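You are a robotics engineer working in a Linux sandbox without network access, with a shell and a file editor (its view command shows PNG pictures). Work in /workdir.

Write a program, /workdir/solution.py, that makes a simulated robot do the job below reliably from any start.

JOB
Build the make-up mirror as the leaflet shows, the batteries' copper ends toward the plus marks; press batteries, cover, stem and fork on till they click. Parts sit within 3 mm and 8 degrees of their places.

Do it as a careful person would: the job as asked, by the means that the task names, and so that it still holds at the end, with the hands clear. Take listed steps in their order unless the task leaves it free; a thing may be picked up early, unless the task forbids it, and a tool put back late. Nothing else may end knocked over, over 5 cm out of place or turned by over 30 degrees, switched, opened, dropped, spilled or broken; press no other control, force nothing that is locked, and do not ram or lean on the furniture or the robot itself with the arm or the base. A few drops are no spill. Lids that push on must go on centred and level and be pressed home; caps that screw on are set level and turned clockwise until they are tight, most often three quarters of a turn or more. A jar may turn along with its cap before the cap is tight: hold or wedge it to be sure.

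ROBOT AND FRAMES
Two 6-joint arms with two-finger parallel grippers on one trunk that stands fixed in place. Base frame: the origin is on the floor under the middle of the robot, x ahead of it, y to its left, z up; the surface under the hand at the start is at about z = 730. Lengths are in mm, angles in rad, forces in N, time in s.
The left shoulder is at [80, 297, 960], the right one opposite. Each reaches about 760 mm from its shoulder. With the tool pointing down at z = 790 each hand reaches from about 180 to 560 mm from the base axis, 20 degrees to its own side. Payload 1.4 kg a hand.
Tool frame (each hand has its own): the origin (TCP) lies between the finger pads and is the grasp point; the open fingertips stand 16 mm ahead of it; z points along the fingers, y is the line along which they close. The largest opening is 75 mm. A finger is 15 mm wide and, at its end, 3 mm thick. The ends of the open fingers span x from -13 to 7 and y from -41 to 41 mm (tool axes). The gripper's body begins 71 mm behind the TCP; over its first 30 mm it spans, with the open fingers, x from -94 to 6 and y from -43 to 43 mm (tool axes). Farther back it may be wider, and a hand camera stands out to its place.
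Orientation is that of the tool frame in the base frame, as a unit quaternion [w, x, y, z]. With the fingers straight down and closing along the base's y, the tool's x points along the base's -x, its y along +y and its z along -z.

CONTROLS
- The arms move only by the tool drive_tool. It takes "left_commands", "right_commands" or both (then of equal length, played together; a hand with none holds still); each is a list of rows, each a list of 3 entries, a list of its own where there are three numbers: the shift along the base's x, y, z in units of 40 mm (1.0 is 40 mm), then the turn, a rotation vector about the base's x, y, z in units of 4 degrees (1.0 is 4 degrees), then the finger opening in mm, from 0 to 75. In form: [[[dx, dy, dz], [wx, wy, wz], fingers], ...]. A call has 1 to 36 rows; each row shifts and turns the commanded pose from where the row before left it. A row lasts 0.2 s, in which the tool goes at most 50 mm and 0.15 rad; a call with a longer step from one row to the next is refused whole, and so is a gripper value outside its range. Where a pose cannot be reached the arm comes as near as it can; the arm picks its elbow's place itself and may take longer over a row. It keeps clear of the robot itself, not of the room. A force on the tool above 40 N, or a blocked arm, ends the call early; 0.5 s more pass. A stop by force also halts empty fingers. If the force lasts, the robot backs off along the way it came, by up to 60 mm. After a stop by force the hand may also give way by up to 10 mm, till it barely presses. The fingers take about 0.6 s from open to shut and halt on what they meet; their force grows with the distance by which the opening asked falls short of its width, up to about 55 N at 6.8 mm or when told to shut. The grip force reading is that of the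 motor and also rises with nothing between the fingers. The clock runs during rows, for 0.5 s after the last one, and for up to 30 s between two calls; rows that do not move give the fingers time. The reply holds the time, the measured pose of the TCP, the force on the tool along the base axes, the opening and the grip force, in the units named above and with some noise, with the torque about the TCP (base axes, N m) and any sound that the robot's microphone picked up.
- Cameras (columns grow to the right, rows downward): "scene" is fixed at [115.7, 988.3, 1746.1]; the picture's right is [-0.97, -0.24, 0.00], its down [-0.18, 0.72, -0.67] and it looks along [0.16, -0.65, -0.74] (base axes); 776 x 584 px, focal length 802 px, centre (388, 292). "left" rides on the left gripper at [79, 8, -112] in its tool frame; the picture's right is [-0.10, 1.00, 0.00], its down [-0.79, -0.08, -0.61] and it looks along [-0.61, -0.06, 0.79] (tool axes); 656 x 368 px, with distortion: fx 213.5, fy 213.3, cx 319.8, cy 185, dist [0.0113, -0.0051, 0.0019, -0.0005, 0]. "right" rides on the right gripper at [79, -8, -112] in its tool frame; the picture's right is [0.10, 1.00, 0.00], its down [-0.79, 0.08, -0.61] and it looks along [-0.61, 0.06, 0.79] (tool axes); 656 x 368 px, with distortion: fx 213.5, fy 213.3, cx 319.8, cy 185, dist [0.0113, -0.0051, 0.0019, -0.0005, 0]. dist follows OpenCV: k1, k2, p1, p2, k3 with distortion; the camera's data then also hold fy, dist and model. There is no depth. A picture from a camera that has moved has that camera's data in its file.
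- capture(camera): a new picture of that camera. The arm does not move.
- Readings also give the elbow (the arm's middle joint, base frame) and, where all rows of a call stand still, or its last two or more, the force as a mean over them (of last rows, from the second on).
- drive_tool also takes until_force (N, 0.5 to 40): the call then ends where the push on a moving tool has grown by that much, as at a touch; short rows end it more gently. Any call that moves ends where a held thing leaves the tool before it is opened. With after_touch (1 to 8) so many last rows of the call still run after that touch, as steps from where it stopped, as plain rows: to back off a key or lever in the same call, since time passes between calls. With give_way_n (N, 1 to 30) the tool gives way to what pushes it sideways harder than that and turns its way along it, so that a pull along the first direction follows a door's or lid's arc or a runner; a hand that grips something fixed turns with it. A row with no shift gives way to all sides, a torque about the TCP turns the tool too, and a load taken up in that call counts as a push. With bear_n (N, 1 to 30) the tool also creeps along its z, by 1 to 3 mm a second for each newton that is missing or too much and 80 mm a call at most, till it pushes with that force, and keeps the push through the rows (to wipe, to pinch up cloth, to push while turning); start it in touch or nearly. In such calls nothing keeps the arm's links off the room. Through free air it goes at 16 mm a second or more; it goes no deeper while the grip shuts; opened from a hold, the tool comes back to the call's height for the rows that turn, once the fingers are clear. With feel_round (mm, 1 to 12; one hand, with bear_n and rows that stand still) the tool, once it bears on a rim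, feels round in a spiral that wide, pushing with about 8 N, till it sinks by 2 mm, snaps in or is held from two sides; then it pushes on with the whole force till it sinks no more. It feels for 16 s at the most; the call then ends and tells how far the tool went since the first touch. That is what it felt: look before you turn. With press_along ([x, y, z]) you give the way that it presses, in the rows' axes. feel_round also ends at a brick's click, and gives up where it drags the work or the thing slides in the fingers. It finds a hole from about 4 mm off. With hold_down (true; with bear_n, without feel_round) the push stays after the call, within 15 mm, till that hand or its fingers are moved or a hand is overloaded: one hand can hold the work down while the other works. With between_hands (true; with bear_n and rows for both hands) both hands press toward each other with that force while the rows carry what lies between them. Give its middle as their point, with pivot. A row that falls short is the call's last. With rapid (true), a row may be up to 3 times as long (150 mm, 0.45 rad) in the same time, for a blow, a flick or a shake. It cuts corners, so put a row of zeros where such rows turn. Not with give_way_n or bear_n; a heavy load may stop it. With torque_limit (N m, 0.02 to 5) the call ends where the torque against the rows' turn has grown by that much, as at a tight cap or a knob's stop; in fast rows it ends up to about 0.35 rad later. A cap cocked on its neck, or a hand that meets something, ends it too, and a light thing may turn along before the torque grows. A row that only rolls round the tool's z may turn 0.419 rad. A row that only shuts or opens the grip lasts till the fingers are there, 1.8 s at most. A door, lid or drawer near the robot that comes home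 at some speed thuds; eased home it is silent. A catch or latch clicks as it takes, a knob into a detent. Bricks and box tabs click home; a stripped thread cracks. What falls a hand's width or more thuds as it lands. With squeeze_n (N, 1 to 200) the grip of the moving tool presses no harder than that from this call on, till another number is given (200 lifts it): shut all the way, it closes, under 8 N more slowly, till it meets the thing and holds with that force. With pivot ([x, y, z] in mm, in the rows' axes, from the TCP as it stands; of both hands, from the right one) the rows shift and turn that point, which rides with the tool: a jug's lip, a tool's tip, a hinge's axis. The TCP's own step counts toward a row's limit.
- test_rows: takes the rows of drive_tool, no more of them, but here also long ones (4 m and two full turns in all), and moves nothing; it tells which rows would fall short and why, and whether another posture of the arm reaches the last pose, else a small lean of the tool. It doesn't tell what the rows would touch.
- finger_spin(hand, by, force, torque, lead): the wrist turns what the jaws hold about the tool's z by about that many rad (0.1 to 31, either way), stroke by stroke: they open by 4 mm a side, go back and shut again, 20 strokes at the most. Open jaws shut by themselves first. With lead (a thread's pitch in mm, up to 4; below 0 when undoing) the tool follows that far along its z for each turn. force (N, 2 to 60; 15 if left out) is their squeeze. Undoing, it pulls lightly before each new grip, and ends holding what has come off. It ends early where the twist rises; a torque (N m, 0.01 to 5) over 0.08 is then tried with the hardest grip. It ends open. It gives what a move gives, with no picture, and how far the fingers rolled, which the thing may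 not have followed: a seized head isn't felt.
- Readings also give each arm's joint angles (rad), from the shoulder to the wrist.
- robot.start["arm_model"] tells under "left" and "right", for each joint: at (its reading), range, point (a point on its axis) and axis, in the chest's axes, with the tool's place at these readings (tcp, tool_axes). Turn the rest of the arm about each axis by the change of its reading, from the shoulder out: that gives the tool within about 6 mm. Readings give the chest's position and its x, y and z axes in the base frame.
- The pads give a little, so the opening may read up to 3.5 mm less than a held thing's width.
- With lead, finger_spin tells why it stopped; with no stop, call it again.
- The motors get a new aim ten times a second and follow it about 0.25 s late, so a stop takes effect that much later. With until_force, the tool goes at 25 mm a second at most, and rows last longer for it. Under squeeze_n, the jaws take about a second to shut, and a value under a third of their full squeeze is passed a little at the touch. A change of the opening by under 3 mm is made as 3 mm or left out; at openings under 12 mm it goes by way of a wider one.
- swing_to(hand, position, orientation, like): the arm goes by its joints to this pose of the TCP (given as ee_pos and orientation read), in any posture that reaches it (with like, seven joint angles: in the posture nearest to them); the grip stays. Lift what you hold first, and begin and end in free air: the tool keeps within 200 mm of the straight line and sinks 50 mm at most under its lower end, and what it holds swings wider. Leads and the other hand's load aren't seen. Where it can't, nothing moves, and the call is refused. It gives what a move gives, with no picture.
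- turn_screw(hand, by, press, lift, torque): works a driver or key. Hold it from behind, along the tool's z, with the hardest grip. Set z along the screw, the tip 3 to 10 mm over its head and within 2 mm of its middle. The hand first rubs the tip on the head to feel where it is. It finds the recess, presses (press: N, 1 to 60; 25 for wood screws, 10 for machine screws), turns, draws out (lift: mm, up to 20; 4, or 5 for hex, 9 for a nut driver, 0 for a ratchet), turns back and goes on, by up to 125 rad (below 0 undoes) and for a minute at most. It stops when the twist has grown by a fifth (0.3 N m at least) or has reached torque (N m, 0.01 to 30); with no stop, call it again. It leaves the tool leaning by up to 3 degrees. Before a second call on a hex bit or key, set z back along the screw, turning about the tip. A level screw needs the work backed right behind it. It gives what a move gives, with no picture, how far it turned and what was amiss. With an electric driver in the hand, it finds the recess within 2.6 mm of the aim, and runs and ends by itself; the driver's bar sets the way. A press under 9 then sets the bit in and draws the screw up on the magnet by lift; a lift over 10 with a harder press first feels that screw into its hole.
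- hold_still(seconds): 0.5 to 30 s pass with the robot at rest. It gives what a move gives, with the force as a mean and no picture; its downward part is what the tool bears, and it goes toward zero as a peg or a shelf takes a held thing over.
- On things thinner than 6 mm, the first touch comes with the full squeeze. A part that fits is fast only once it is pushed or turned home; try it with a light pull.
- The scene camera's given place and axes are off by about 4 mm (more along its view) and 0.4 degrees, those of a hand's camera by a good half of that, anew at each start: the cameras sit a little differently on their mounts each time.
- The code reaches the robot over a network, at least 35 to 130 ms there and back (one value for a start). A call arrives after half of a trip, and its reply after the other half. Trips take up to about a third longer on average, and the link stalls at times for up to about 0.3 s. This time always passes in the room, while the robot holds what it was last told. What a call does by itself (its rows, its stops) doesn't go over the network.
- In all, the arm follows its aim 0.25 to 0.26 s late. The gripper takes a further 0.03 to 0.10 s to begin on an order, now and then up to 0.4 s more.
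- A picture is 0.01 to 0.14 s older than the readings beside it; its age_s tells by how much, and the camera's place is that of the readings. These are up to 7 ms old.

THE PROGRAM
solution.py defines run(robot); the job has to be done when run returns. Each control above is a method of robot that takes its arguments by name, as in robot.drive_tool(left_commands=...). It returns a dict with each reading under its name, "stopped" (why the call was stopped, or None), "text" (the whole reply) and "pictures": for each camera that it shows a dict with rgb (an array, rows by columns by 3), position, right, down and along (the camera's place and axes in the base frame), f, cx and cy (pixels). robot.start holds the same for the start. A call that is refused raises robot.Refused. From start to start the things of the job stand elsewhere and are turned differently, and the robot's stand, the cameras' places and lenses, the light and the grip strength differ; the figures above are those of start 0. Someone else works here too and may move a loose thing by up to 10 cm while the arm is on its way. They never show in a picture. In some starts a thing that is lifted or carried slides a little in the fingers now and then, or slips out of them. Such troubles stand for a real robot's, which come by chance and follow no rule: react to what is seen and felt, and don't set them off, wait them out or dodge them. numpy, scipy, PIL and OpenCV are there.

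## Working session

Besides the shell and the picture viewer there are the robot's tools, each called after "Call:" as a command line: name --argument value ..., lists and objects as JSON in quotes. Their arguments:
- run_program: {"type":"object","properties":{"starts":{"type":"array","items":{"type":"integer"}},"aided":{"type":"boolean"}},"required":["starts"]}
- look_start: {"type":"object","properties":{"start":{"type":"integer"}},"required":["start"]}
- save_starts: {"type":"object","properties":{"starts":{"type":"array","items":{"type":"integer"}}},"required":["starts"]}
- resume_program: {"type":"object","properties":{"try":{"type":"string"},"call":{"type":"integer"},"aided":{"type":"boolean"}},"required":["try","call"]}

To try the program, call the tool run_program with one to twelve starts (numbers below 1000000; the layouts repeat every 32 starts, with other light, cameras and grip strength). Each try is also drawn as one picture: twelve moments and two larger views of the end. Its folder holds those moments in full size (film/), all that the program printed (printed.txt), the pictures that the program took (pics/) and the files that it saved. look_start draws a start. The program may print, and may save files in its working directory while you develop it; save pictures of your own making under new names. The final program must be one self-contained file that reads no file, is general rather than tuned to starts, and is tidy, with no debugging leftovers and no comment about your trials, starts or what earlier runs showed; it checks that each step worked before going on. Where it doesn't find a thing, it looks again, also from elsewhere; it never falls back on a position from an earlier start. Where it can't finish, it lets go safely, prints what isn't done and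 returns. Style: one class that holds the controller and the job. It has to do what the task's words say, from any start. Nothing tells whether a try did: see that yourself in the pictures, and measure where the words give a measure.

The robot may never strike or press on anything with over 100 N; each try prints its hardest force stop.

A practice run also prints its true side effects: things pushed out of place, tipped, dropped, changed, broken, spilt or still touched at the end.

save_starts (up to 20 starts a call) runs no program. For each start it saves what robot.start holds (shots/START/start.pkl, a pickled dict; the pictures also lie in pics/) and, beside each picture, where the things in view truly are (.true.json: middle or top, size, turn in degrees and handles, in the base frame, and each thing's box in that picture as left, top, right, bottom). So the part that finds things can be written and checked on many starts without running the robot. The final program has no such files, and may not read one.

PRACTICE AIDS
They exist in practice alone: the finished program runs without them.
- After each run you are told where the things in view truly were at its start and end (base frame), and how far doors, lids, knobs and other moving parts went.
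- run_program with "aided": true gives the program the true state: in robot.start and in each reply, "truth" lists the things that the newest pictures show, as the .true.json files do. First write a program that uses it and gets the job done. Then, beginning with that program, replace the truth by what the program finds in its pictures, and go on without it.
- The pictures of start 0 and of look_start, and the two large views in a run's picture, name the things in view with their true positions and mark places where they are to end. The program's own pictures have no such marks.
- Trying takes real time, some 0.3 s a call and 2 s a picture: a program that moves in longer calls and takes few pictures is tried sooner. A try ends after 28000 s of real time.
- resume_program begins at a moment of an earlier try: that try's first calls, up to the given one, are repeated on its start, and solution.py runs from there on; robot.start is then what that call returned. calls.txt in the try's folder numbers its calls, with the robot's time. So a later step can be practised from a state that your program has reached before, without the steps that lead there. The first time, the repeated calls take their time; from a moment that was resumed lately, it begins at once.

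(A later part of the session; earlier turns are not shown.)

```bash
cd /workdir && cat src/g_hand.py
```

```text
    # ------------------------------------------------------------ taking and letting go

    def grip(self, hand, opening, **options):
        self.send(hand, [], opening, rest=3, **options)

    def farthest(self, hand, poses):
        """The posture for the last of the tool poses that the arm can take with as much room as at the first."""
        q = backward(hand, poses)
        room = self.clearance(hand, q, alone=True)
        return q[max(np.flatnonzero((self.leeway(hand, q) > -0.04) & (room > min(room[0] - 1, 15))), default=0)]

    def take(self, name, move):
        """Picks a part up as planned and checks that the fingers have it. If it lies otherwise than planned for, it is left."""
        hand, kind = move.hand, PARTS[name]
        how, in_part = HANDLING[kind], inverse(self.where(name)) @ move.tool

        def tool(back=0.0):
            T = self.where(name) @ in_part
            return T @ shift(z=-back - self.sunk(name, T, np.array(move.opening)))

        self.opening[hand] = move.opening
        self.failed_holds.append(move)
        self.travel(hand, self.farthest(hand, tool(steps(BACK, BACK + 20, 10))), move.opening)
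        self.loosen(name, spread((1, 1, 0.2), (0.3, 0.3, 1)))
        for _ in range(2):
            if self.look(hand, name).shows[name] is False:
                self.failed_holds.pop()
                raise self.lose(name, 'is not where it was')
            if norm(untwist(inverse(move.tool) @ tool()) / spread(9, 11)) > 1:
                self.failed_holds.pop()
                return
            if norm((tool(24) - self.tool(hand))[:3, 3]) > 7:
                self.glide(hand, tool(24))
        self.trim(hand, tool(24), tool(8), (3, np.clip((move.opening - move.hold['width']) / 5, 1.3, 2.2), 5))
        self.glide(hand, tool(), free=False)
        off = untwist(inverse(self.tool(hand)) @ self.where(name) @ move.hold['pose']) * (1, 0, 1, 0, 1, 0)
        self.grip(hand, 0, squeeze_n=how.squeeze)
        self.hold, self.taken_at = move.hold.copy(), self.tool(hand)
        if not max(self.hold['width'] - 4.5, 0.8) < self.gap(hand) < self.hold['width'] + 2.5:
            self.grip(hand, move.opening)
            raise self.lose(name, 'was missed by the fingers')
        self.put(name, kind, self.tool(hand) @ twist(off) @ inverse(self.hold['pose']), spread((1, 0.4, 1), (1.5, 2.5, 1.5)), hand, self.tool(hand))
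        self.trail[hand][-1], self.trail_doubt[hand][-1], self.trail_doubt[hand][:, -1] = how.weight, 0, 0
        self.trail_doubt[hand][-1, -1] = (0.4 * how.weight) ** 2
        self.withdraw(hand, shift(z=how.frees + steps(0, 20, 5)) @ self.tool(hand))
        self.look_at_held(name)

    def withdraw(self, hand, poses):
        self.glide(hand, forward(hand, self.farthest(hand, poses)), 7.0, free=False)

    def lose(self, name, why):
        """Notes that a thing has to be looked for, and returns the failure that says why."""
        self.lost.add(name)
        return Failure('the %s %s' % (name, why))

    def check_grip(self, name):
        if self.gap(self.things[name].anchor) < max(self.hold['width'] - 6, 0.8):
            self.put(name, PARTS[name], settled(self.floor(), PARTS[name], self.where(name)), spread(9, 9), 'board')
            raise self.lose(name, 'slipped out of the fingers')

    def look_at_held(self, name, *others):
        """Makes sure that a part is still in the hand and sees how it lies there, in a view that is returned."""
        hand = self.things[name].anchor
        self.check_grip(name)
        self.loosen(name, 0.12 * SLIDE, self.tool(hand))
        return self.look(hand, *others, name)

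    def let_go(self, name, anchor, doubt):
        hand, kind, T = self.things[name].anchor, PARTS[name], self.where(name)
        self.put(name, kind, settled(self.floor(), kind, T) if anchor == 'board' and kind != 'mirror' else T, doubt, anchor)
        self.grip(hand, min(self.gap(hand) + HANDLING[kind].leave + 1, 75))
        self.withdraw(hand, self.tool(hand) @ shift(z=-steps(25, BACK, 10)))

    def holding_at(self, name, T):
        """The tool's pose at which the held part has the pose T."""
        return T @ inverse(self.on_anchor(name))

    def set_down(self, name, spot):
        """Lays the held part on the board."""
        hand, over = self.things[name].anchor, max(HOVER, HANDLING[PARTS[name]].frees + 4)
        self.travel(hand, self.farthest(hand, self.holding_at(name, shift(z=over + steps(0, 20, 10)) @ spot)))
        self.look_at_held(name)
        self.glide(hand, self.holding_at(name, shift(z=over) @ spot))
        self.glide(hand, self.holding_at(name, shift(z=-3) @ spot), 3.0, free=False)
        self.let_go(name, 'board', spread((2, 2, 1), 3))
        if not self.look(hand, name).shows[name]:
            self.lost.add(name)

    # ------------------------------------------------------------ fitting

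    def seat_near(self, name):
        """Of the poses in which a part sits right, that which is turned least from how it is."""
        seats = self.seats(name)
        return seats[np.argmin(norm(untwist(inverse(seats) @ self.where(name))[:, 3:]))]

    def offset(self, name):
        """How far a part is from its seat, along and about the seat's axes."""
        on, place = self.seat_of[name]
        frame = self.where(on) @ place
        return untwist(inverse(frame) @ self.where(name) @ inverse(self.seat_near(name)) @ frame)

    def over_seat(self, name, height, aside=(0, 0)):
        """The tool's pose at which the held part is so high over its seat."""
        return self.holding_at(name, shift(*aside, height) @ self.seat_near(name))

    def support(self, name):
        """The parts on which a part's seat rests, from the lowest up."""
        on = self.seat_of[name][0]
        return (*self.support(on), on) if on in PARTS else ()

    def second_eye(self, name):
        """Brings the free hand's camera to where it shows the held part and its seat from the side; tells whether it could."""
        hand, kind = self.things[name].anchor, PARTS[name]
        points = np.vstack([surface_balls(kind, T)[:, :3] for T in (self.seat_near(name), self.where(name))])
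        points = points[norm(points - self.seat_near(name)[:3, 3]) < (80 if kind == 'mirror' else 50)]
        eye = (self.tool(hand) @ self.eye(hand))[:3, 3]
        return self.watch(other_hand(hand), name, points[::1 + len(points) // 30], 150, 300, 15 * DEG, 60 * DEG, [eye])

    def jiggle(self, name, force):
        """Bears on the held part lightly, with half that force circling sideways, so that it slips down the bevels of its seat."""
        hand = self.things[name].anchor
        q, around = self.posture(hand), self.random.uniform(0, 2 * PI) + np.arange(10) * PI / 4
        J = jacobian(hand, q, self.where(name)[:3, 3])[:3]
        torques = np.c_[np.r_[np.cos(around), 0] / 2, np.r_[np.sin(around), 0] / 2, -np.ones(11)] @ J
        self.send(hand, [self.order_for(hand, q, np.tanh(9 * t / (norm(J.T) + 20))) + force * t / STIFFNESS for t in torques])

    def peck(self, name, aside):
        """Lowers the held part gently toward its seat; tells whether it went in. If not, it is lifted again."""
        hand, how = self.things[name].anchor, HANDLING[PARTS[name]]
        self.glide(hand, self.over_seat(name, how.rim + 6, aside), 4.0)
        self.trim(hand, self.over_seat(name, how.rim + 6, aside), shift(z=how.rim) @ self.seat_near(name), (1.2, 1.2, 5))
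        self.glide(hand, self.over_seat(name, how.caught - 3, aside), 4.0, free=False)
        for force, below in ((2.5, how.rim + 5), (3, how.rim + 1), (5, how.rim - 2.5)):
            if how.caught < self.offset(name)[2] < below and norm(self.offset(name)[:2]) < 4:
                self.jiggle(name, force)
        if self.offset(name)[2] < how.caught and norm(self.offset(name)[:2]) < 4:
            self.glide(hand, self.over_seat(name, -3), 4.0, free=False)
            if self.offset(name)[2] > 5.5:
                self.jiggle(name, 4)
            if self.offset(name)[2] < 7:
                return True
        self.glide(hand, self.over_seat(name, how.rim + HOVER), free=False)
        return False

    def insert(self, name, goal):
        """Brings the held part into its seat, as far as it goes without force; tells whether it went in."""
        hand, how = self.things[name].anchor, HANDLING[PARTS[name]]
        support, watched = self.support(name), False
        self.travel(hand, self.farthest(hand, self.holding_at(name, shift(z=how.rim + HOVER + steps(0, 20, 10)) @ goal)))
        for attempt in range(6):
            self.loosen('base', spread((0.4, 0.4, 0), (0, 0, 0.2)))
            views = [self.look_at_held(name, *support)]
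            if attempt == 0:
                self.glide(hand, self.over_seat(name, how.rim + HOVER))
                views.append(self.look(hand, *support, name))
            unsure = attempt > 0 or name in ('stem', 'fork', 'mirror') or not (views[-1].shows['base'] and views[-1].shows[name])
            if unsure and (not watched or attempt == 3):
                watched = self.second_eye(name) or watched
            if watched:
                views.append(self.look(other_hand(hand), *support, name))
            if not any(view.shows['base'] for view in views):
                raise self.lose('base', 'is not where it was')
            if self.peck(name, self.random.normal(size=2) * 0.3 * attempt):
                return True
        return False

    def press(self, hand, point, most):
        """Presses down at a point, harder step by step, until it clicks, the point slips or the force is the most allowed.
        The arm is so soft that it has to be told to go far beyond the point."""
        local = carry(inverse(self.tool(hand)), point[None])
        goals = self.order[hand] + np.outer([f for f in PRESSES if f <= most], self.leaning(hand, self.posture(hand), point))
        stand = {'stand': self.scenery()['stand']}
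        for goal in goals:
            room = self.clearance(hand, goal[None], hand_balls(hand, 0), stand, give=500)[0]
            if self.heard_click or room < -10 or (goal < LOWEST - SLACK).any() or (goal > HIGHEST + SLACK).any():
                break
            if not self.send(hand, [goal], rest=2) or norm(carry(self.tool(hand), local)[0, :2] - point[:2]) > 6:
                break
        self.send(hand, [self.order_for(hand, self.posture(hand), 0)])

    def push_home(self, name):
        """Presses a part that lies in its seat with the shut fingertips."""
        def over(height, tool):
            return shift(*self.where(name)[:3, 3]) @ shift(z=HANDLING[PARTS[name]].top + height) @ tool

        way, lean, spin = grid(steps(0, 330, 30), steps(0, 50, 5), steps(0, 345, 15))
        tools = turn(2, way * DEG) @ turn(1, lean * DEG) @ turn(2, spin * DEG) @ DOWN @ shift(-2, 0, -16)
        options = []
        for hand in HANDS:
            costs = 0.02 * lean + self.random.uniform(0, 1, len(lean)) * (self.finishing_tries - 1)
            costs, j = self.cheapest(hand, over(7, tools)[None], np.zeros((1, len(tools))), costs[None], HOVER, self.scenery())
            options.append((costs[0], hand, tools[j[0]]))
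        cost, hand, tool = min(options, key=lambda option: option[0])
        if np.isinf(cost):
            raise Failure('no hand can press the %s' % name)
        self.travel(hand, self.farthest(hand, over(HOVER + steps(0, 20, 10), tool)), 0)
        if self.clearance(hand, backward(hand, over(steps(-60, 0, 20), tool)), scenery={}, give=500).min() < 10:
            self.park(other_hand(hand))
        self.look(hand, *self.support(name), name)
        self.glide(hand, over(7, tool))
        self.trim(hand, over(7, tool), over(7, np.eye(4)), (1.5, 1.5, 5))
        self.glide(hand, over(-3, tool), 3.0, free=False)
        self.press(hand, carry(self.tool(hand), np.array([[2, 0, 16]]))[0], PRESSES[-1])
        self.glide(hand, over(HOVER, tool), free=False)
        self.withdraw(hand, self.tool(hand) @ shift(z=-steps(10, 30, 10)))

    def seat(self, name, goal):
        """Puts the held part into its seat and presses on it as hard as the hold bears. If it won't go in, it is put back."""
        hand, how = self.things[name].anchor, HANDLING[PARTS[name]]
        self.heard_click, self.finishing_tries = False, 0
        if not self.insert(name, goal):
            self.put_back(name)
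            raise Failure('the %s does not go into its seat' % name)
        self.press(hand, self.where(name)[:3, 3], how.bears)
        self.let_go(name, self.seat_of[name][0], spread(1, 1.5))
        self.look(hand, *self.support(name), name)

    def put_back(self, name):
        self.set_down(name, self.taken_at @ self.on_anchor(name))

    def sits_within(self, name, aside, height, degrees):
        off = self.offset(name)
        return norm(off[:2]) < aside and abs(off[2]) < height and norm(off[3:]) < degrees * DEG

    def finish(self, name):
        """Presses a part that lies in its seat until it has clicked or, if it is not one that clicks, checks how it sits."""
        kind = PARTS[name]
        self.finishing_tries += 1
        if HANDLING[kind].top:
            if not self.heard_click:
                self.push_home(name)
            if self.heard_click:
                self.put(name, kind, self.seat_near(name), spread(0.4, 0.7), self.seat_of[name][0], self.seat_near(name))
                return self.done.add(name)
        if not self.inspect(name, *self.support(name)):
            raise self.lose(name, 'is not where it was left')
        if HANDLING[kind].top or not self.sits_within(name, 2.5, 2.8, 7.5):
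            raise Failure('the %s is not home' % name)
        self.done.add(name)
```

```bash
cd /workdir && cat src/d_motion.py
```

```text
# What is learnt about the robot and the room as the job goes on, as one vector with its covariance: for each arm the
# error of its foot, of its joints' zeros and of its camera's mount, and a stray error of the joints that fades as they
# move; then how far the board, the base and each part lie from where they were first put down in the model.
FOOT, ZERO, MOUNT, STRAY = ({h: slice(24 * i + 6 * k, 24 * i + 6 * k + 6) for i, h in enumerate(HANDS)} for k in range(4))
PLACE = {name: slice(48 + 6 * i, 54 + 6 * i) for i, name in enumerate(('board', 'base', *PARTS))}
STRAY_SPREAD = np.array([0.08, 0.06, 0.06, 0.11, 0.1, 0.1]) * DEG
ARM_GUESS = np.r_[0, 0, 0, 0, -0.9 * DEG, 0, 0, 0.3 * DEG, np.zeros(16)]
ARM_ROOT = np.diag(np.r_[3, 4, 2, np.array([0.25, 0.4, 0.1, 2.2, 0.4, 0.5, 2.8, 1.6, 2.8]) * DEG, 1.7, 1.7, 2.2, [0.2 * DEG] * 3, STRAY_SPREAD])
ARM_ROOT[[0, 2, 5, 6], [9, 9, 6, 5]] = 9.5, -1.8, -2.2 * DEG, 0.5 * DEG

# What keeps each arm from its orders, beside friction, is learnt apart: a standing error of each joint and the weight in the hand.
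TRAIL_SPREAD = np.r_[np.array([0.06, 0.2, 0.15, 0.12, 0.1, 0.06]) * DEG, 0]
TRAIL_NOISE = np.array([0.2, 0.24, 0.3, 0.28, 0.16, 0.18]) * DEG
NUDGES = np.transpose(grid(*[np.array([0, -0.4, 0.4, -0.75, 0.75, -1.2, 1.2]) * DEG] * 6))


def spread(place, angle):
    """A spread for each of a pose's six values, from mm and degrees; each may be one number or three."""
    return np.r_[place + np.zeros(3), angle * np.full(3, DEG)]


# How far a part may slide in the fingers, in the tool's axes, and how far a thing may be shoved and still be followed.
SLIDE = spread((4, 0.3, 4), (1, 10, 1))
SHOVE = spread((7, 7, 2), (4, 4, 10))

# How far even a good fit in one picture may be off.
BLUR = {'board': spread(0.4, 0.08), 'base': spread((0.15, 0.15, 0.3), 0.1)}


class Failure(Exception):
    """A step did not work out."""


class MirrorBuilder:
    """The controller and the job."""

    def __init__(self, robot):
        self.robot = robot
        self.reply = robot.start
        self.random = np.random.default_rng(0)
        self.state = np.r_[ARM_GUESS, ARM_GUESS, np.zeros(6 * len(PLACE))]
        self.doubt = np.zeros((len(self.state),) * 2)
        self.doubt[:24, :24] = self.doubt[24:48, 24:48] = ARM_ROOT @ ARM_ROOT.T
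        self.commanded = {h: self.read_pose(h) for h in HANDS}
        self.order = {h: backward(h, self.commanded[h]) for h in HANDS}
        self.trail = {h: np.zeros(7) for h in HANDS}
        self.trail_doubt = {h: np.diag(TRAIL_SPREAD ** 2) for h in HANDS}
        self.last_seen_at = {h: self.motors(h) for h in HANDS}
        self.opening = {h: 75.0 for h in HANDS}
        self.grips = {kind: grips(kind) for kind in ALIKE}
        self.things = {}
        self.lost, self.done = set(), set()
        self.hold, self.taken_at, self.failed_holds = None, None, []
        self.heard_click, self.finishing_tries = False, 0
        self.seat_of = {'first battery': ('base', shift(-64, 13, 33)), 'second battery': ('base', shift(-64, -13, 33)),
                        'cover': ('base', shift(-64, 0, 22)), 'dish': ('base', shift(64, 0, 22)), 'stem': ('base', shift(z=22)),
                        'fork': ('stem', shift(z=84)), 'mirror': ('fork', shift(z=88))}
        self.put('stand', 'stand', np.eye(4))
        self.mount = {}
        for h in HANDS:
            picture = robot.capture(camera=h)['pictures'][h]
            axes = Rotation.from_matrix(np.array([picture[k] for k in ('right', 'down', 'along')]).T)
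            self.mount[h] = inverse(self.commanded[h]) @ pose(axes.as_matrix(), picture['position'])

    # ------------------------------------------------------------ where the arms are

    def read_pose(self, hand):
        w, x, y, z = self.reply[hand + '_orientation']
        return pose(Rotation.from_quat([x, y, z, w]).as_matrix(), self.reply[hand + '_ee_pos'])

    def motors(self, hand):
        """The joint readings, refined by the reading of the tool's place, which has more digits."""
        q = joints_from_reading(hand, self.reply[hand + '_joint angles'])
        at = forward(hand, q)[:3, 3]
        J = jacobian(hand, q, at)[:3]
        return q + J.T @ np.linalg.solve(J @ J.T + 2e4 * np.eye(3), self.reply[hand + '_ee_pos'] - at)

    def gap(self, hand):
        return self.reply[hand + '_finger_gap']

    def bent(self, hand):
        """The motors' angles with what the joints give beyond them."""
        q = self.motors(hand)
        return q - flex(STIFFNESS * (self.order[hand] - q) - burden(hand, q))

    def misreading(self, hand, bent, state=None):
        """How far the joints truly stand beyond such readings."""
        state = self.state if state is None else state
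        return warp(hand, bent, state[..., FOOT[hand]]) + state[..., ZERO[hand]] + state[..., STRAY[hand]]

    def posture(self, hand, bent=None, state=None):
        """The true angles of the joints: now, or for other readings and states."""
        bent = self.bent(hand) if bent is None else bent
        return bent + self.misreading(hand, bent, state)

    def reading(self, hand, q, rounds=8):
        """What the joints read in the true postures q."""
        bent = q
        for _ in range(rounds):
            bent = q - self.misreading(hand, np.clip(bent, LOWEST - SLACK, HIGHEST + SLACK))
        return bent

    def leeway(self, hand, q):
        """How far the nearest joint is from its limit, in truth or as read; negative beyond it."""
        room = leeway(q)
        near = (room > -0.1) & (room < 0.3)
        if near.any():
            room[near] = np.minimum(room[near], leeway(self.reading(hand, q[near], 2)))
        return room

    def tool(self, hand):
        return forward(hand, self.posture(hand))

    def eye(self, hand, state=None):
        """The camera's pose in the tool's frame."""
        return self.mount[hand] @ twist((self.state if state is None else state)[..., MOUNT[hand]])

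    # ------------------------------------------------------------ where the things are

    def put(self, name, kind, T, doubt=None, anchor=None, frame=None):
        """Starts afresh on a thing's pose, with a doubt as for looseness. It rides on its anchor, a hand or a thing."""
        self.things[name] = Record(kind=kind, anchor=anchor, home=inverse(self.where(anchor)) @ T)
        if name in PLACE:
            at = PLACE[name]
            self.state[at] = self.doubt[at, :] = self.doubt[:, at] = 0
            self.loosen(name, doubt, frame)

    def looseness(self, name, doubt, frame=None):
        """The covariance of a thing's moving by about so much along and about the axes of a frame, or the room's at its middle."""
        T = self.where(name)
        frame = shift(*middle_of(self.things[name].kind, T)) if frame is None else frame
        root = untwist(inverse(T) @ frame @ twist(np.diag(doubt) * 1e-3) @ inverse(frame) @ T).T * 1e3
        return root @ root.T

    def loosen(self, name, doubt, frame=None):
        self.doubt[PLACE[name], PLACE[name]] += self.looseness(name, doubt, frame)

    def reckon_turned(self, name, R):
        """Takes a thing to be turned by R in its own frame from how it was known."""
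        at, axes = PLACE[name], np.kron(np.eye(2), R[:3, :3])
        self.things[name].home = self.things[name].home @ R
        self.state[at], self.doubt[at] = self.state[at] @ axes, axes.T @ self.doubt[at]
        self.doubt[:, at] = self.doubt[:, at] @ axes

    def where(self, name, state=None, bents=None):
        """The pose in the room of a thing or of a hand's tool: as known now, or for other states and readings."""
        state = self.state if state is None else state
        if name is None:
            return np.eye(4)
        if name in HANDS:
            return forward(name, self.posture(name, bents and bents[name], state))
        return self.where(self.things[name].anchor, state, bents) @ self.on_anchor(name, state)

    def on_anchor(self, name, state=None):
        home = self.things[name].home
        return home @ twist((self.state if state is None else state)[..., PLACE[name]]) if name in PLACE else home

    def held(self, hand):
        """The name of what the hand holds, or None."""
        return next((name for name, thing in self.things.items() if thing.anchor == hand), None)

    def known(self, name):
        """Whether a thing's place is known, and that of all it rides on."""
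        return name not in self.things or name not in self.lost and self.known(self.things[name].anchor)

    def scenery(self, *but):
        """The shapes and poses of the things that are not in a hand, by name."""
        return {name: (SHAPES[t.kind], self.where(name)) for name, t in self.things.items() if t.anchor not in HANDS and name not in but}

    def floor(self, *but):
        """The relief of all things whose place is known."""
        return relief([thing for name, thing in self.scenery(*but).items() if self.known(name)])

    # ------------------------------------------------------------ keeping clear

    def load(self, hand):
        """The balls that ride on the tool: the hand's own, and points on what it holds."""
        name = self.held(hand)
        if name is None:
            return hand_balls(hand, self.opening[hand])
        return np.vstack([hand_balls(hand, self.gap(hand)), surface_balls(self.things[name].kind, self.on_anchor(name))])

    def clearance(self, hand, q, on_tool=None, scenery=None, alone=False, cap=35.0, give=0.0):
        """For each posture, how far the arm is from the table and the board (lowered by give), from the things,
        from its own shoulder and, unless alone, from the other arm."""
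        centres, radii = arm_balls(hand, q, self.load(hand) if on_tool is None else on_tool)
        least = np.minimum((centres[..., 2] - radii).min(-1) - TABLE + give, cap)
        for name, (shape, T) in (self.scenery() if scenery is None else scenery).items():
            T = shift(z=-give) @ T if name == 'board' else T
            corners = carry(T, shape.corners)
            near = ((centres > corners.min(0) - cap - radii[:, None]) & (centres < corners.max(0) + cap + radii[:, None])).all(-1)
            i, j = np.nonzero(near)
            local = carry(inverse(T), centres[i, j])
            near = np.maximum(local - shape.high, shape.low - local).max(1) - radii[j] < least[i]
            i, j, local = i[near], j[near], local[near]
            for k in range(0, len(i), 20000):
                np.minimum.at(least, i[k:k + 20000], distance(shape, local[k:k + 20000]) - radii[j[k:k + 20000]])
        few = np.flatnonzero((radii > 12) | (np.arange(len(radii)) % 7 == 0))
        low, outer = few[few < len(ARM_BALLS[1])], few[few >= len(ARM_BALLS[1]) + len(ARM_BALLS[2])]
        apart = norm(centres[:, low, None] - centres[:, None, outer]) - radii[low, None] - radii[outer]
        least = np.minimum(least, np.where(apart < 0, apart, cap).min((1, 2)))
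        if not alone:
            other = other_hand(hand)
            theirs, their_radii = arm_balls(other, self.posture(other), self.load(other))
            for k in np.flatnonzero((their_radii > 12) | (np.arange(len(theirs)) % 7 == 0)):
                least = np.minimum(least, (norm(centres[:, few] - theirs[k]) - radii[few]).min(-1) - their_radii[k] - 25)
        return least

    def between(self, hand, a, b, step=35.0):
        """Postures from a (left out) to b, such that the tool goes at most about so far from one to the next."""
        T = forward(hand, a + np.linspace(0, 1, 13)[:, None] * (b - a))
        d = untwist(inverse(T[:-1]) @ T[1:])
        count = int(np.ceil(max(norm(d[:, :3]).max(), norm(d[:, 3:]).max() * 320, 0.01) * 12 / step))
        return a + np.linspace(0, 1, count + 1)[1:, None] * (b - a)

    def route(self, hand, goal, tries=50):
        """Postures by way of which the arm gets to the goal with room to spare, or None. Ways are grown from both ends."""
        on_tool, scenery, margin = self.load(hand), self.scenery(), 28.0
        ends = np.array([self.posture(hand), goal])
        room, tips = self.clearance(hand, ends), forward(hand, ends)[:, :3, 3]

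        def roomy(q):
            away = norm(forward(hand, q)[:, None, :3, 3] - tips)
            return self.clearance(hand, q, on_tool, scenery) >= np.minimum(margin, (room - 2 + margin / 140 * away).min(1))

        def free(a, b):
            path = self.between(hand, a, b, 20)
            return roomy(path[::-4]).all() and roomy(path).all()

        def shortened(way):
            k = next(k for k in range(len(way) - 1, 0, -1) if k == 1 or free(way[0], way[k]))
            return [way[k]] + (shortened(way[k:]) if k < len(way) - 1 else [])

        if room[1] < 0:
            return None
        if free(*ends):
            return [goal]
        trees = [[ends[0]]], [[ends[1]]]
        for attempt in range(tries):
            side = attempt % 2
            way = trees[side][self.random.integers(len(trees[side]))]
            T, by = forward(hand, way[-1]), self.random.uniform(0, 1, (3, 40))
            vias = np.vstack([backward(hand, shift(z=120 * by[0]) @ T @ shift(z=-80 * by[1])),
                              way[-1] + by[0, :, None] * (HIGH - way[-1]) * (0, 1, 1, 0, 0, 0) + 0.4 * by[2, :, None] * self.random.normal(size=(40, 6))])
            vias = np.clip(vias, LOWEST, HIGHEST)
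            merit = self.clearance(hand, vias, on_tool, scenery, cap=90.0) - 15 * (norm(vias - way[-1]) + norm(vias - ends[1 - side]))
            via = next((v for v in vias[np.argsort(-merit)[:48:6]] if free(way[-1], v)), None)
            if via is not None:
                trees[side].append(way + [via])
                for other in sorted(trees[1 - side], key=lambda w: -forward(hand, w[-1])[2, 3] + 50 * norm(w[-1] - via))[:4]:
                    if free(via, other[-1]):
                        return shortened((way + [via] + other[::-1])[::1 - 2 * side])
            if attempt > 8:
                margin = max(8.0, margin - 0.8)
        return None

    # ------------------------------------------------------------ moving

    def send(self, hand, orders, opening=None, rest=1, **options):
        """Sends these angles to the motors, one set a row; tells whether all rows ran."""
        if opening is not None:
            self.opening[hand] = float(np.clip(opening, 0, 75))
        rows = []
        for goal in list(orders) + [None] * rest:
            goal = self.order[hand] if goal is None else np.clip(goal, LOWEST - SLACK, HIGHEST + SLACK)
            for q in self.between(hand, self.order[hand], goal, 45):
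                T, last = forward(hand, q), self.commanded[hand]
                turned = Rotation.from_matrix(T[:3, :3] @ last[:3, :3].T).as_rotvec()
                rows.append([((T[:3, 3] - last[:3, 3]) / 40).tolist(), (turned / (4 * DEG)).tolist(), self.opening[hand]])
                self.order[hand], self.commanded[hand] = q, T
        for k in range(0, len(rows), 36):
            self.reply = self.robot.drive_tool(**{hand + '_commands': rows[k:k + 36]}, **options)
            self.heard_click |= 'snap' in self.reply['text']
            if self.reply['stopped'] or 'short by' in self.reply['text']:
                self.take_over(hand)
                if self.held(hand):
                    self.check_grip(self.held(hand))
                return False
        return True

    def take_over(self, hand):
        """After rows that did not run as told, makes the pose that the tool has its commanded one."""
        T = self.read_pose(hand)
        if not self.reply['stopped']:
            with suppress(self.robot.Refused):
                self.reply = self.robot.swing_to(hand=hand, position=self.reply[hand + '_ee_pos'], orientation=self.reply[hand + '_orientation'])
        self.commanded[hand], self.order[hand] = T, backward(hand, T)

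    def leaning(self, hand, q, point):
        """How far the motors have to be told beyond the posture q for the point to push down with one newton."""
        return -jacobian(hand, q, point)[2] / STIFFNESS

    def trailing(self, hand, q):
        """The matrix that turns what is learnt of an arm into how far its joints stay behind their orders in the posture q."""
        name = self.held(hand)
        load = middle_of(self.things[name].kind, forward(hand, q) @ self.on_anchor(name)) if name else None
        return np.c_[np.eye(6), -self.leaning(hand, q, load) if name else np.zeros(6)]

    def order_for(self, hand, q, heading):
        """What the motors have to be told for the joints to come to rest at q, each from the side that its heading gives."""
        torques = burden(hand, q)
        lag = (FRICTION + LOAD_FRICTION * np.abs(torques)) * heading + self.trailing(hand, q) @ self.trail[hand]
        return self.reading(hand, q) + flex(STIFFNESS * lag - torques) + lag

    def follow(self, hand, path, opening=None, free=False, **options):
        """Follows the postures of a path. If it runs slowly through free air, it teaches how the joints trail."""
        start = turned = last = self.posture(hand)
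        heading, orders = np.zeros(6), []
        for q in path:
            moves = np.abs(q - last) > 0.15 * DEG
            turned = np.where(moves & (np.sign(q - last) != heading), last, turned)
            heading, last = np.where(moves, np.sign(q - last), heading), np.where(moves, q, last)
            orders.append(self.order_for(hand, np.where(heading, q, start), heading))
        if not self.send(hand, orders, opening, **options):
            raise Failure('the %s arm was held up' % hand)
        now, doubt = self.posture(hand), self.trail_doubt[hand]
        doubt += np.diag(np.square(TRAIL_SPREAD)) * min(0.01 + 0.3 * norm(now - start), 0.3)
        ran = free & ((now - turned) * heading > 0.25 * DEG) & ((last - turned) * heading > 0.5 * DEG)
        H, error = self.trailing(hand, now)[ran], (path[-1] - now)[ran]
        cover = H @ doubt @ H.T + np.diag(TRAIL_NOISE[ran] ** 2)
        gain, limit = doubt @ H.T @ np.linalg.inv(cover), 2.5 * np.sqrt(np.diag(cover))
        self.trail[hand] += gain @ np.clip(error, -limit, limit)
        doubt -= gain @ H @ doubt

    def line(self, hand, start, goal, step):
        """The postures on the tool's straight way from one pose (left out) to another."""
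        d = untwist(inverse(start) @ goal)
        count = int(max(norm(d[:3]), 200 * norm(d[3:])) / step) + 1
        return backward(hand, start @ twist(np.linspace(0, 1, count + 1)[1:, None] * d))

    def glide(self, hand, T, step=5.0, free=True, **options):
        self.follow(hand, self.line(hand, self.tool(hand), T, step), free=free, **options)

    def trim(self, hand, goal, frame, within):
        """Corrects the tool's pose until the origin of a frame in the room, carried along from the goal, is within so much
        along its axes. A joint that moves at all jumps, so only those are moved that are worth their scatter."""
        for _ in range(4):
            q, now = self.posture(hand), self.tool(hand) @ inverse(goal) @ frame
            error = untwist(inverse(now) @ frame) / spread(within, 2)
            if norm(error[:3]) < 1:
                break
            J = np.kron(np.eye(2), frame[:3, :3].T) @ jacobian(hand, q, now[:3, 3]) / spread(within, 2)[:, None]
            costs = norm(NUDGES @ J.T - error) ** 2 + (NUDGES != 0) @ (norm(J.T) * TRAIL_NOISE) ** 2
            self.follow(hand, [q + 1.15 * NUDGES[np.argmin(costs)]])

    def reach(self, hand, goal, opening=None, tries=50):
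        """Moves an arm to a posture if there is a free way; tells whether there was."""
        way = self.route(hand, goal, tries)
        if way:
            stops = [self.posture(hand)] + way
            path = np.vstack(stops[:1] + [self.between(hand, a, b, 18 if self.held(hand) else 35) for a, b in zip(stops, way)])
            self.follow(hand, np.vstack([path[1:-1], self.between(hand, path[-2], goal, 12)]), opening)
        return bool(way)

    def travel(self, hand, goal, opening=None):
        """Moves an arm to a posture, with the other taken out of its way if need be."""
        if not self.reach(hand, goal, opening, 12):
            self.park(other_hand(hand))
            if not self.reach(hand, goal, opening):
                raise Failure('no free way for the %s arm' % hand)

    def park(self, hand):
        """Takes an arm out of the other's way."""
        goal = HIGH + (0.75 if hand == 'left' else -0.75, 0, 0, 0, 0, 0)
        if np.abs(self.posture(hand) - goal).max() > 0.1:
            self.reach(hand, goal)
```

```bash
cd /workdir && cat src/e_look.py; cat dev.py; cat s_job.py
```

```text
    # ------------------------------------------------------------ looking

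    def outlook(self, hand, **picture):
        """A view from where the hand is now."""
        view = Record(hand=hand, bents={h: self.bent(h) for h in HANDS}, gaps={h: self.gap(h) for h in HANDS}, scores={}, **picture)
        self.aim(view)
        return view

    def snap(self, hand):
        return self.outlook(hand, **develop(self.robot.capture(camera=hand)['pictures'][hand]))

    def camera(self, view, state):
        return self.where(view.hand, state, view.bents) @ self.eye(view.hand, state)

    def aim(self, *views):
        """Works out where views were taken from and what stood in their way."""
        for view in views:
            view.camera = self.camera(view, self.state)
            view.screens = [(h, finger_shape(view.gaps[h]), self.where(h, None, view.bents), 2.0) for h in HANDS]
            view.screens += [(name, SHAPES[t.kind], self.where(name, None, view.bents), 1.0 if t.anchor in HANDS else -0.5)
                             for name, t in self.things.items() if t.kind in SCREENING and self.known(name)]
            other = other_hand(view.hand)
            centres, radii = arm_balls(other, self.posture(other, view.bents[other]), hand_balls(other, 0))
            view.balls = np.c_[centres, radii][radii > 10]

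    def learn(self, view, name):
        """Fits a thing in a view and corrects all that is known by it. Tells whether it is there; None if it is hidden."""
        kind, anchor = self.things[name].kind, self.things[name].anchor
        states = self.state + np.vstack([np.zeros(len(self.state)), 1e-4 * np.eye(len(self.state))])
        M = inverse(self.camera(view, states)) @ self.where(name, states, view.bents)
        H = untwist(inverse(M[0]) @ M[1:]).T / 1e-4
        own = H[:, PLACE[name]]
        cover = H @ self.doubt @ H.T + np.diag(BLUR.get(name, spread(0.2, 0.25)) ** 2)
        terms = [(view, name, SHAPES[kind], M[0], np.eye(4))]
        fit, upset = register(terms, cover, self.random), np.zeros((6, 6))
        if fit.support < 25:
            return None
        if fit.score < 1.35 * LEAST_SCORE[kind]:
            wider = register(terms, 4 * cover, self.random)
            fit = wider if wider.merit > fit.merit + 2 else fit
        gained = 0
        if name in self.things.keys() - self.done - {'board'}:
            moved = self.looseness(name, SLIDE, self.tool(anchor)) if anchor in HANDS else self.looseness(name, SHOVE)
            moved = self.looseness(name, SHOVE * (1, 1, 0, 0, 0, 1)) if name == 'base' else moved
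            wider = register(terms, cover + own @ moved @ own.T, self.random)
            gained = wider.merit - fit.merit
            fit, upset = (wider, moved) if wider.merit > fit.merit + (7 if name == 'base' else 3) else (fit, upset)
        view.scores[name] = fit.score, fit.support, np.any(upset), gained
        if fit.score < LEAST_SCORE[kind]:
            return False
        cover += own @ upset @ own.T
        self.doubt[PLACE[name], PLACE[name]] += upset
        gain = self.doubt @ H.T @ np.linalg.inv(cover)
        self.state += gain @ untwist(fit.pose)
        self.doubt -= gain @ (cover - np.linalg.inv(np.linalg.inv(cover) + 0.5 * fit.information)) @ gain.T
        self.doubt = (self.doubt + self.doubt.T) / 2
        if name == 'stem' and name not in self.done:
            roll, evidence = stem_roll(view, M[0] @ fit.pose)
            self.reckon_turned(name, turn(2, roll * (evidence > 1 + 4 * abs(roll))))
        self.aim(view)
        return True

    def absorb(self, view, *names):
        """Learns from the board, the base and the named parts in a view that was taken after the arms had moved on."""
        for hand in HANDS:
            at, moved = STRAY[hand], norm(view.bents[hand] - self.last_seen_at[hand])
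            if moved > 0.002:
                kept = 0.92 * np.exp(-moved / 0.6)
                self.last_seen_at[hand] = view.bents[hand]
                self.state[at] *= kept
                self.doubt[at, :] *= kept
                self.doubt[:, at] *= kept
                self.doubt[at, at] += (1 - kept ** 2) * np.diag(STRAY_SPREAD ** 2)
        self.aim(view)
        view.shows = {name: self.learn(view, name) for name in dict.fromkeys(('board', 'base', *names))
                      if name in self.things and self.known(name)}

    def look(self, hand, *names):
        view = self.snap(hand)
        self.absorb(view, *names)
        return view

    def viewpoints(self, hand, target, near, far, lowest=40 * DEG, highest=90 * DEG, wide=0.4, count=6000):
        """Random postures in which the camera has the target in the part of its picture that the fingers leave free."""
        draw = self.random.uniform
        toward = turn(2, draw(0, 2 * PI, count)) @ turn(1, PI / 2 + np.arcsin(draw(np.sin(lowest), np.sin(highest), count)))
        cameras = shift(*target) @ toward @ turn(2, draw(0, 2 * PI, count)) @ shift(z=-draw(near, far, count))
        cameras = cameras @ turn(0, -draw(0.15, 0.45, count)) @ turn(1, draw(-wide, wide, count))
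        q = backward(hand, cameras @ inverse(self.eye(hand)))
        ok = self.leeway(hand, q) > 0.05
        return q[ok], cameras[ok]

    def first_free(self, hand, q, cost, margin=30.0, **options):
        """The cheapest of the postures that has room around it, or None."""
        order = np.argsort(cost)
        for k in range(0, min(len(order), 600), 60):
            chunk = order[k:k + 60]
            free = chunk[self.clearance(hand, q[chunk], **options) >= margin]
            if len(free):
                return q[free[0]]
        return None

    def watch(self, hand, name, points, near, far, lowest, highest, unlike=()):
        """Brings a camera to where it shows the points of a thing, from another side than the given eyes; tells whether it could."""
        target = points.mean(0)
        q, cameras = self.viewpoints(hand, target, near, far, lowest, highest, 0.65, 12000)
        rays = cameras[:, :3, 3] - target
        cost = 0.004 * norm(rays) + 0.15 * norm(q - self.posture(hand))
        for eye in unlike:
            cost += 1.5 * (unit(rays) @ unit(eye - target)) ** 2
        order = np.argsort(cost + self.random.exponential(0.5, len(cost)))[:900]
        order = order[self.clearance(hand, q[order]) >= 25][:60]
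        view = self.outlook(hand)
        view.screens = [screen for screen in view.screens if screen[0] != hand]
        for k in order:
            view.camera = cameras[k]
            local = carry(inverse(view.camera), points)
            framed = (np.abs(local[:, :2] / local[:, 2:] + (0, 0.2)) < (1.3, 0.62)).all(1)
            cost[k] += 3 * (1 - (framed & unscreened(view, local, name)).mean())
        return any(self.reach(hand, q[k], None if self.held(hand) else 0, 12) for k in order[np.argsort(cost[order])][:4])

    # ------------------------------------------------------------ the survey

    def survey(self):
        """Finds the board, learns the errors of both arms from views of it, and returns those views."""
        self.put('parts', 'unseen parts', np.eye(4))
        self.put('leaflet', 'unseen leaflet', np.eye(4))
        views = []
        for hand, side in zip(HANDS, (1, -1)):
            self.park(other_hand(hand))
            self.travel(hand, backward(hand, shift(310, 120 * side, 960) @ turn(1, PI)), opening=0)
            views.append(self.snap(hand))
        self.put('board', 'board', find_board(views), spread((25, 25, 0), (0, 0, 6)))
        for view in views:
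            self.absorb(view)
        board = self.where('board')
        self.put('base', 'base', board @ shift(0, 20), spread((1.5, 1.5, 0), (0, 0, 0.5)), 'board')
        self.put('fittings', 'fittings', board, anchor='board')
        self.put('rack', 'rack', board @ RACK, anchor='board')
        self.put('mirror', 'mirror', board @ RACK @ shift(z=59), spread(1, 1.5), 'board')
        return views + self.sweep()

    def sweep(self):
        """Views of the whole board, each hand's from postures as unlike as may be."""
        views = []
        for hand, side in zip(HANDS[::-1], (1, -1)):
            self.park(other_hand(hand))
            taken = [self.posture(hand)]
            for along in (0, 110, 220, 290, 220, 110, 0):
                target = carry(self.where('board'), np.array([[along * side, 0, 0]]))[0]
                q, _ = self.viewpoints(hand, target, 280, 380, 48 * DEG)
                novelty = norm((q[:, None] - np.array(taken)) * (1, 1, 1, 1, 1, 0.6)).min(1)
                goal = self.first_free(hand, q, -np.minimum(novelty, 1.2) + 0.15 * norm(q - taken[-1]))
                if goal is not None and self.reach(hand, goal, None if self.held(hand) else 0, 12):
                    views.append(self.look(hand))
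                    taken.append(goal)
        return views

    def peer(self, views):
        """The views, and some more of the stretches of the board that they show worst."""
        views = list(views)
        points = carry(self.where('board'), level(steps(-345, 345, 15), steps(-165, 195, 15)) + (0, 0, 10))
        worth = np.all([distance(shape, carry(inverse(T), points)) > 8 for shape, T in self.scenery('parts').values()], 0) * 1.0
        for _ in range(3):
            lack = worth * ramp(plan(views, points, [WHITE])[1], 1.5, 0.3)
            worst = cv2.blur(lack, (6, 6), borderType=cv2.BORDER_CONSTANT)
            if worst.max() < 0.2:
                break
            near = (norm(points - points.reshape(-1, 3)[worst.argmax()]) < 70) & (lack > 0.1)
            hand = self.nearer_hand(points[near].mean(0))
            if self.watch(hand, None, points[near], 180, 380, 25 * DEG, 90 * DEG, [views[-1].camera[:3, 3]]):
                views.append(self.look(hand))
            worth[near] *= 0.7
        return views

    def spot(self, views, name, around=None, reach=0):
        """Seeks a part or the base in views and notes where it lies; tells whether it showed."""
        kind = PARTS.get(name, name)
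        self.aim(*views)
        board = self.where('board')
        known = [board @ RACK @ shift(z=59)] * (name == 'mirror') + ([self.where(name)] if name in self.things else [])
        floors = [relief([(SHAPES['board'], board)])]
        if name in self.things and name in PARTS:
            floors.append(cv2.erode(self.floor(name), np.ones((5, 5))))
        fits = [fit for heights in floors if views for fit in seek(views, board, heights, name, kind, self.random, around, reach, known)]
        best = max(fits, key=lambda fit: fit.merit, default=None)
        if best is None or best.score < 0.9 * LEAST_SCORE[kind]:
            return False
        self.put(name, kind, best.pose, spread((2.5, 2.5, 1.5), 3) * ((1, 1, 0, 0, 0, 1) if name == 'base' else 1), 'board')
        self.lost.discard(name)
        return True

    def nearer_hand(self, point):
        """The hand that is best placed to look at a point; the other is taken out of its way."""
        near, far = sorted(HANDS, key=lambda h: norm(point - SHOULDER[h]) + 1000 * bool(self.held(h)))
        self.park(far)
        return near

    def inspect(self, name, *others):
        """Takes two close looks at a part from different sides; tells whether one of them showed it."""
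        points, views = surface_balls(PARTS[name], self.where(name))[:, :3], []
        hand = self.nearer_hand(points.mean(0))
        for _ in range(2):
            if self.watch(hand, name, points[::1 + len(points) // 30], 160, 280, 20 * DEG, 70 * DEG, [v.camera[:3, 3] for v in views]):
                views.append(self.look(hand, *others, name))
        return any(view.shows[name] for view in views)

    def find(self, name, around=None):
        """Looks for a part or the base: near a point or where it was last, and then all over the board."""
        self.lost.add(name)
        if around is None and name in self.things:
            around = middle_of(self.things[name].kind, self.where(name))
        if around is not None:
            points, views = np.r_[around[:2], BOARD + 15] + np.vstack([circle(r, 0, 8) for r in (35, 90)]), []
            hand = self.nearer_hand(around)
            for _ in range(3):
                if self.watch(hand, name, points, 270, 370, 45 * DEG, 90 * DEG, [v.camera[:3, 3] for v in views]):
                    views.append(self.look(hand))
            if self.spot(views, name, around, 135):
                return
        if not self.spot(self.peer(self.sweep()), name):
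            raise Failure('the %s was not found' % name)

    def take_stock(self, views):
        """Finds the leaflet and the loose parts in the views."""
        board = self.where('board')
        self.aim(*views)
        self.put('leaflet', 'leaflet', find_leaflet(views, board, self.random), anchor='board')
        views = self.peer(views)
        for name in ('fork', 'stem', 'dish', 'cover', 'first battery', 'second battery'):
            if not self.spot(views, name):
                self.lost.add(name)
        del self.things['parts']
"""development wrapper: records pictures and replies"""
from main import *
import main
import pickle,time,copy,traceback,sys,os,glob
np.set_printoptions(suppress=True,precision=1,linewidth=170)
class Rec:
    def __init__(s,r,n=0): s.r=r;s.start=r.start;s.Refused=r.Refused;s.n=n;s.calls=[]
    def __getattr__(s,name):
        def f(**k):
            x=getattr(s.r,name)(**k);s.n+=1;s.last=x
            extra=[l[:150] for l in x['text'].split('\n') if not l.startswith(KNOWN) and 'heard: snap'!=l] if name!='capture' else []
            if extra or x['stopped']: print('  ',s.n,'TEXT',extra,file=open('log.txt','a'))
            s.calls.append((s.n,name,k,{a:b for a,b in x.items() if a!='pictures'}));return x
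        return f
LIMIT=1700;BRIEF=[]
KNOWN=('time_s','left_','right_','chest','left joints','right joints')
class Dev(MirrorBuilder):
    def __init__(s,robot,resume=None):
        s.log=[];s.moves=[];s.t0=time.time()
        if resume:
            d=pickle.load(open(resume,'rb'));n=d.pop('n');vars(s).update(d);s.robot=Rec(robot,n)
            s.grips={k:grips(k) for k in ALIKE}
        else: super().__init__(Rec(robot))
    def memory(s): return {k:v for k,v in vars(s).items() if k not in('robot','log','moves','grips','t0','survey','take_stock')}
    def checkpoint(s,label,quiet=False):
        pickle.dump(dict(s.memory(),n=s.robot.n,reply={k:x for k,x in s.reply.items() if k!='pictures'}),open('ck_%d.pkl'%s.robot.n,'wb'))
        if not quiet: print('#',s.robot.n,label,'t=%.0f'%s.reply['time_s'])
    def say(s,*a):
        print(' ',s.robot.n,*a,file=open('log.txt','a'))
        if a[0]=='TROUBLE': BRIEF.append('[%d %s]'%(s.robot.n,str(a[1])[4:]))
        elif a[0]=='peck': BRIEF.append('+' if a[1] else '-')
        elif a[0]=='press': BRIEF.append('P' if a[1] else 'p')
        elif a[0]=='plan' and a[-1]=='spot' and a[5] is False: BRIEF.append('~')
        elif a[1:2]==('DONE',): BRIEF.append(a[0][:4]+' ')
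    def off(s,name): return s.offset(name)/spread(1,1)
    def advance(s,name):
        s.checkpoint(name,True)
        try: return super().advance(name)
        except Failure as e: s.say('TROUBLE',e);raise
    def install(s,name):
        if name in s.done: return
        super().install(name);s.say(name,'DONE',s.off(name) if name in('dish','mirror') else '','t=%.0f'%s.reply['time_s'])
    def plan_move(s,name):
        m=super().plan_move(name);tl=lambda T:np.arccos(min(1,-T[2,2]))/DEG
        if np.isfinite(m.cost) and (m.tool is not None or not m.seated): s.say('plan',name[:6],m.hand[0],'w%d'%m.hold['width'],'tilt',m.tool is not None and int(tl(m.tool)),int(tl(m.goal@m.hold['pose'])),'cost %.1f'%m.cost,'seat' if m.seated else 'spot')
        return m
    def peck(s,name,aside):
        s.trace=[]
        try: r=super().peck(name,aside)
        finally: t=s.trace;s.trace=None
        s.say('peck',r,*t[1:None if r else -1]);return r
    def note(s,h,tag):
        if getattr(s,'trace',None) is not None: s.trace.append(tag+'(%.1f %.1f %.1f)'%tuple(s.off(s.held(h))[:3]))
    def glide(s,h,*a,**k): super().glide(h,*a,**k);s.note(h,'')
    def trim(s,h,*a):
        n=s.robot.n;super().trim(h,*a);s.note(h,'t%d'%(s.robot.n-n))
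    def jiggle(s,name,f): super().jiggle(name,f);s.note(s.things[name].anchor,'j')
    def press(s,h,point,most):
        s.forces=[];s.pt=point,carry(inverse(s.tool(h)),point[None]);super().press(h,point,most)
        if most: s.say('press',s.heard_click,len(s.forces)-1,*s.forces[-2:-1])
        del s.forces
    def send(s,h,*a,**k):
        if time.time()-s.t0>LIMIT: raise KeyError('dev time limit')
        r=super().send(h,*a,**k)
        if hasattr(s,'forces'): s.forces.append('%dN'%s.reply[h+'_contact_force'][2]+str(carry(s.tool(h),s.pt[1])[0]-s.pt[0]))
        return r
    def learn(s,v,name):
        T=s.where(name);r=super().learn(v,name)
        if r and v.scores[name][2]: s.say('upset',name,untwist(inverse(T)@s.where(name))/spread(1,1),'%.2f'%v.scores[name][0])
        return r
    def spot(s,views,name,*a):
        r=super().spot(views,name,*a)
        if a or not r: s.say('spot',name,r,r and middle_of(s.things[name].kind,s.where(name)))
        return r
    def second_eye(s,name):
        r=super().second_eye(name)
        if not r: s.say('no second eye')
        return r
    def snap(s,h):
        v=super().snap(h);s.log.append(v);v.picture=s.robot.last['pictures'][h];v.truth=s.robot.last.get('truth');v.reply={k:x for k,x in s.reply.items() if k!='pictures'};v.call=s.robot.n
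        for old in s.log[:-26]: vars(old).pop('image',0);vars(old).pop('maps',0)
        v.before=(s.state.copy(),s.doubt.copy(),copy.deepcopy(s.things));return v
    def absorb(s,v,*names):
        super().absorb(v,*names);v.names=names;v.after={n:(t.kind,s.where(n)) for n,t in s.things.items()};v.cam=v.camera.copy();v.scr=[(n,T,g) for n,_,T,g in v.screens]
    def follow(s,h,path,*a,**k):
        super().follow(h,path,*a,**k);s.moves.append((s.robot.n,h,path,s.posture(h),s.trail[h].copy(),k.get('free',False),s.tool(h)[:3,3]-forward(h,path[-1])[:3,3]))
    def dump(s):
        views=[{k:x for k,x in vars(v).items() if k not in('image','maps','screens')} for v in s.log]
        for v in views: v['picture']=dict(v['picture'],rgb=cv2.imencode('.jpg',np.asarray(v['picture']['rgb'],np.uint8),[cv2.IMWRITE_JPEG_QUALITY,99,cv2.IMWRITE_JPEG_SAMPLING_FACTOR,0x111111])[1].tobytes())
        pickle.dump(dict(views=views,memory=s.memory(),calls=s.robot.calls,moves=s.moves,start={k:v for k,v in s.robot.start.items() if k!='pictures'}),open('data.pkl','wb'))
        print(''.join(BRIEF),'real %.0f cpu %.0f'%(time.time()-s.t0,time.process_time()))
def ck(robot):
    """the checkpoint that fits the moment resumed, among the runs named in resume.txt"""
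    fs=[f for p in open('/workdir/resume.txt').read().split() for f in glob.glob('/workdir/runs/'+p)]
    def off(f): r=pickle.load(open(f,'rb'))['reply'];return sum(norm(np.array(r[h+'_ee_pos'])-robot.start[h+'_ee_pos']) for h in HANDS) if 'left_ee_pos' in robot.start else min(norm(np.array(p['position'])-(forward(h,joints_from_reading(h,r[h+'_joint angles']))@shift(79,0,-112))[:3,3]) for h,p in robot.start['pictures'].items() if h in HANDS)
    return min(fs,key=off)
def start(robot):
    """a fresh builder, or that of the checkpoint which fits the moment resumed"""
    if robot.start.get('time_s',9)<1: return Dev(robot)
    return Dev(robot,ck(robot))
def sc(v): return ' '.join('%s %.2f/%d'%(k[:5],a,b) for k,(a,b,*_) in v.scores.items())

def job(robot):
    s=start(robot)
    try:
        if 'board' in s.things: s.survey=lambda:None;s.take_stock=lambda v:None
        s.build()
    except Exception: print('CRASH',repr(sys.exc_info()[1]),[(f.name,f.lineno) for f in traceback.extract_tb(sys.exc_info()[2]) if 'main' in f.filename][-5:])
    s.dump()
import sys; sys.path.insert(0,'/workdir')
import dev
def run(robot): dev.job(robot)
```

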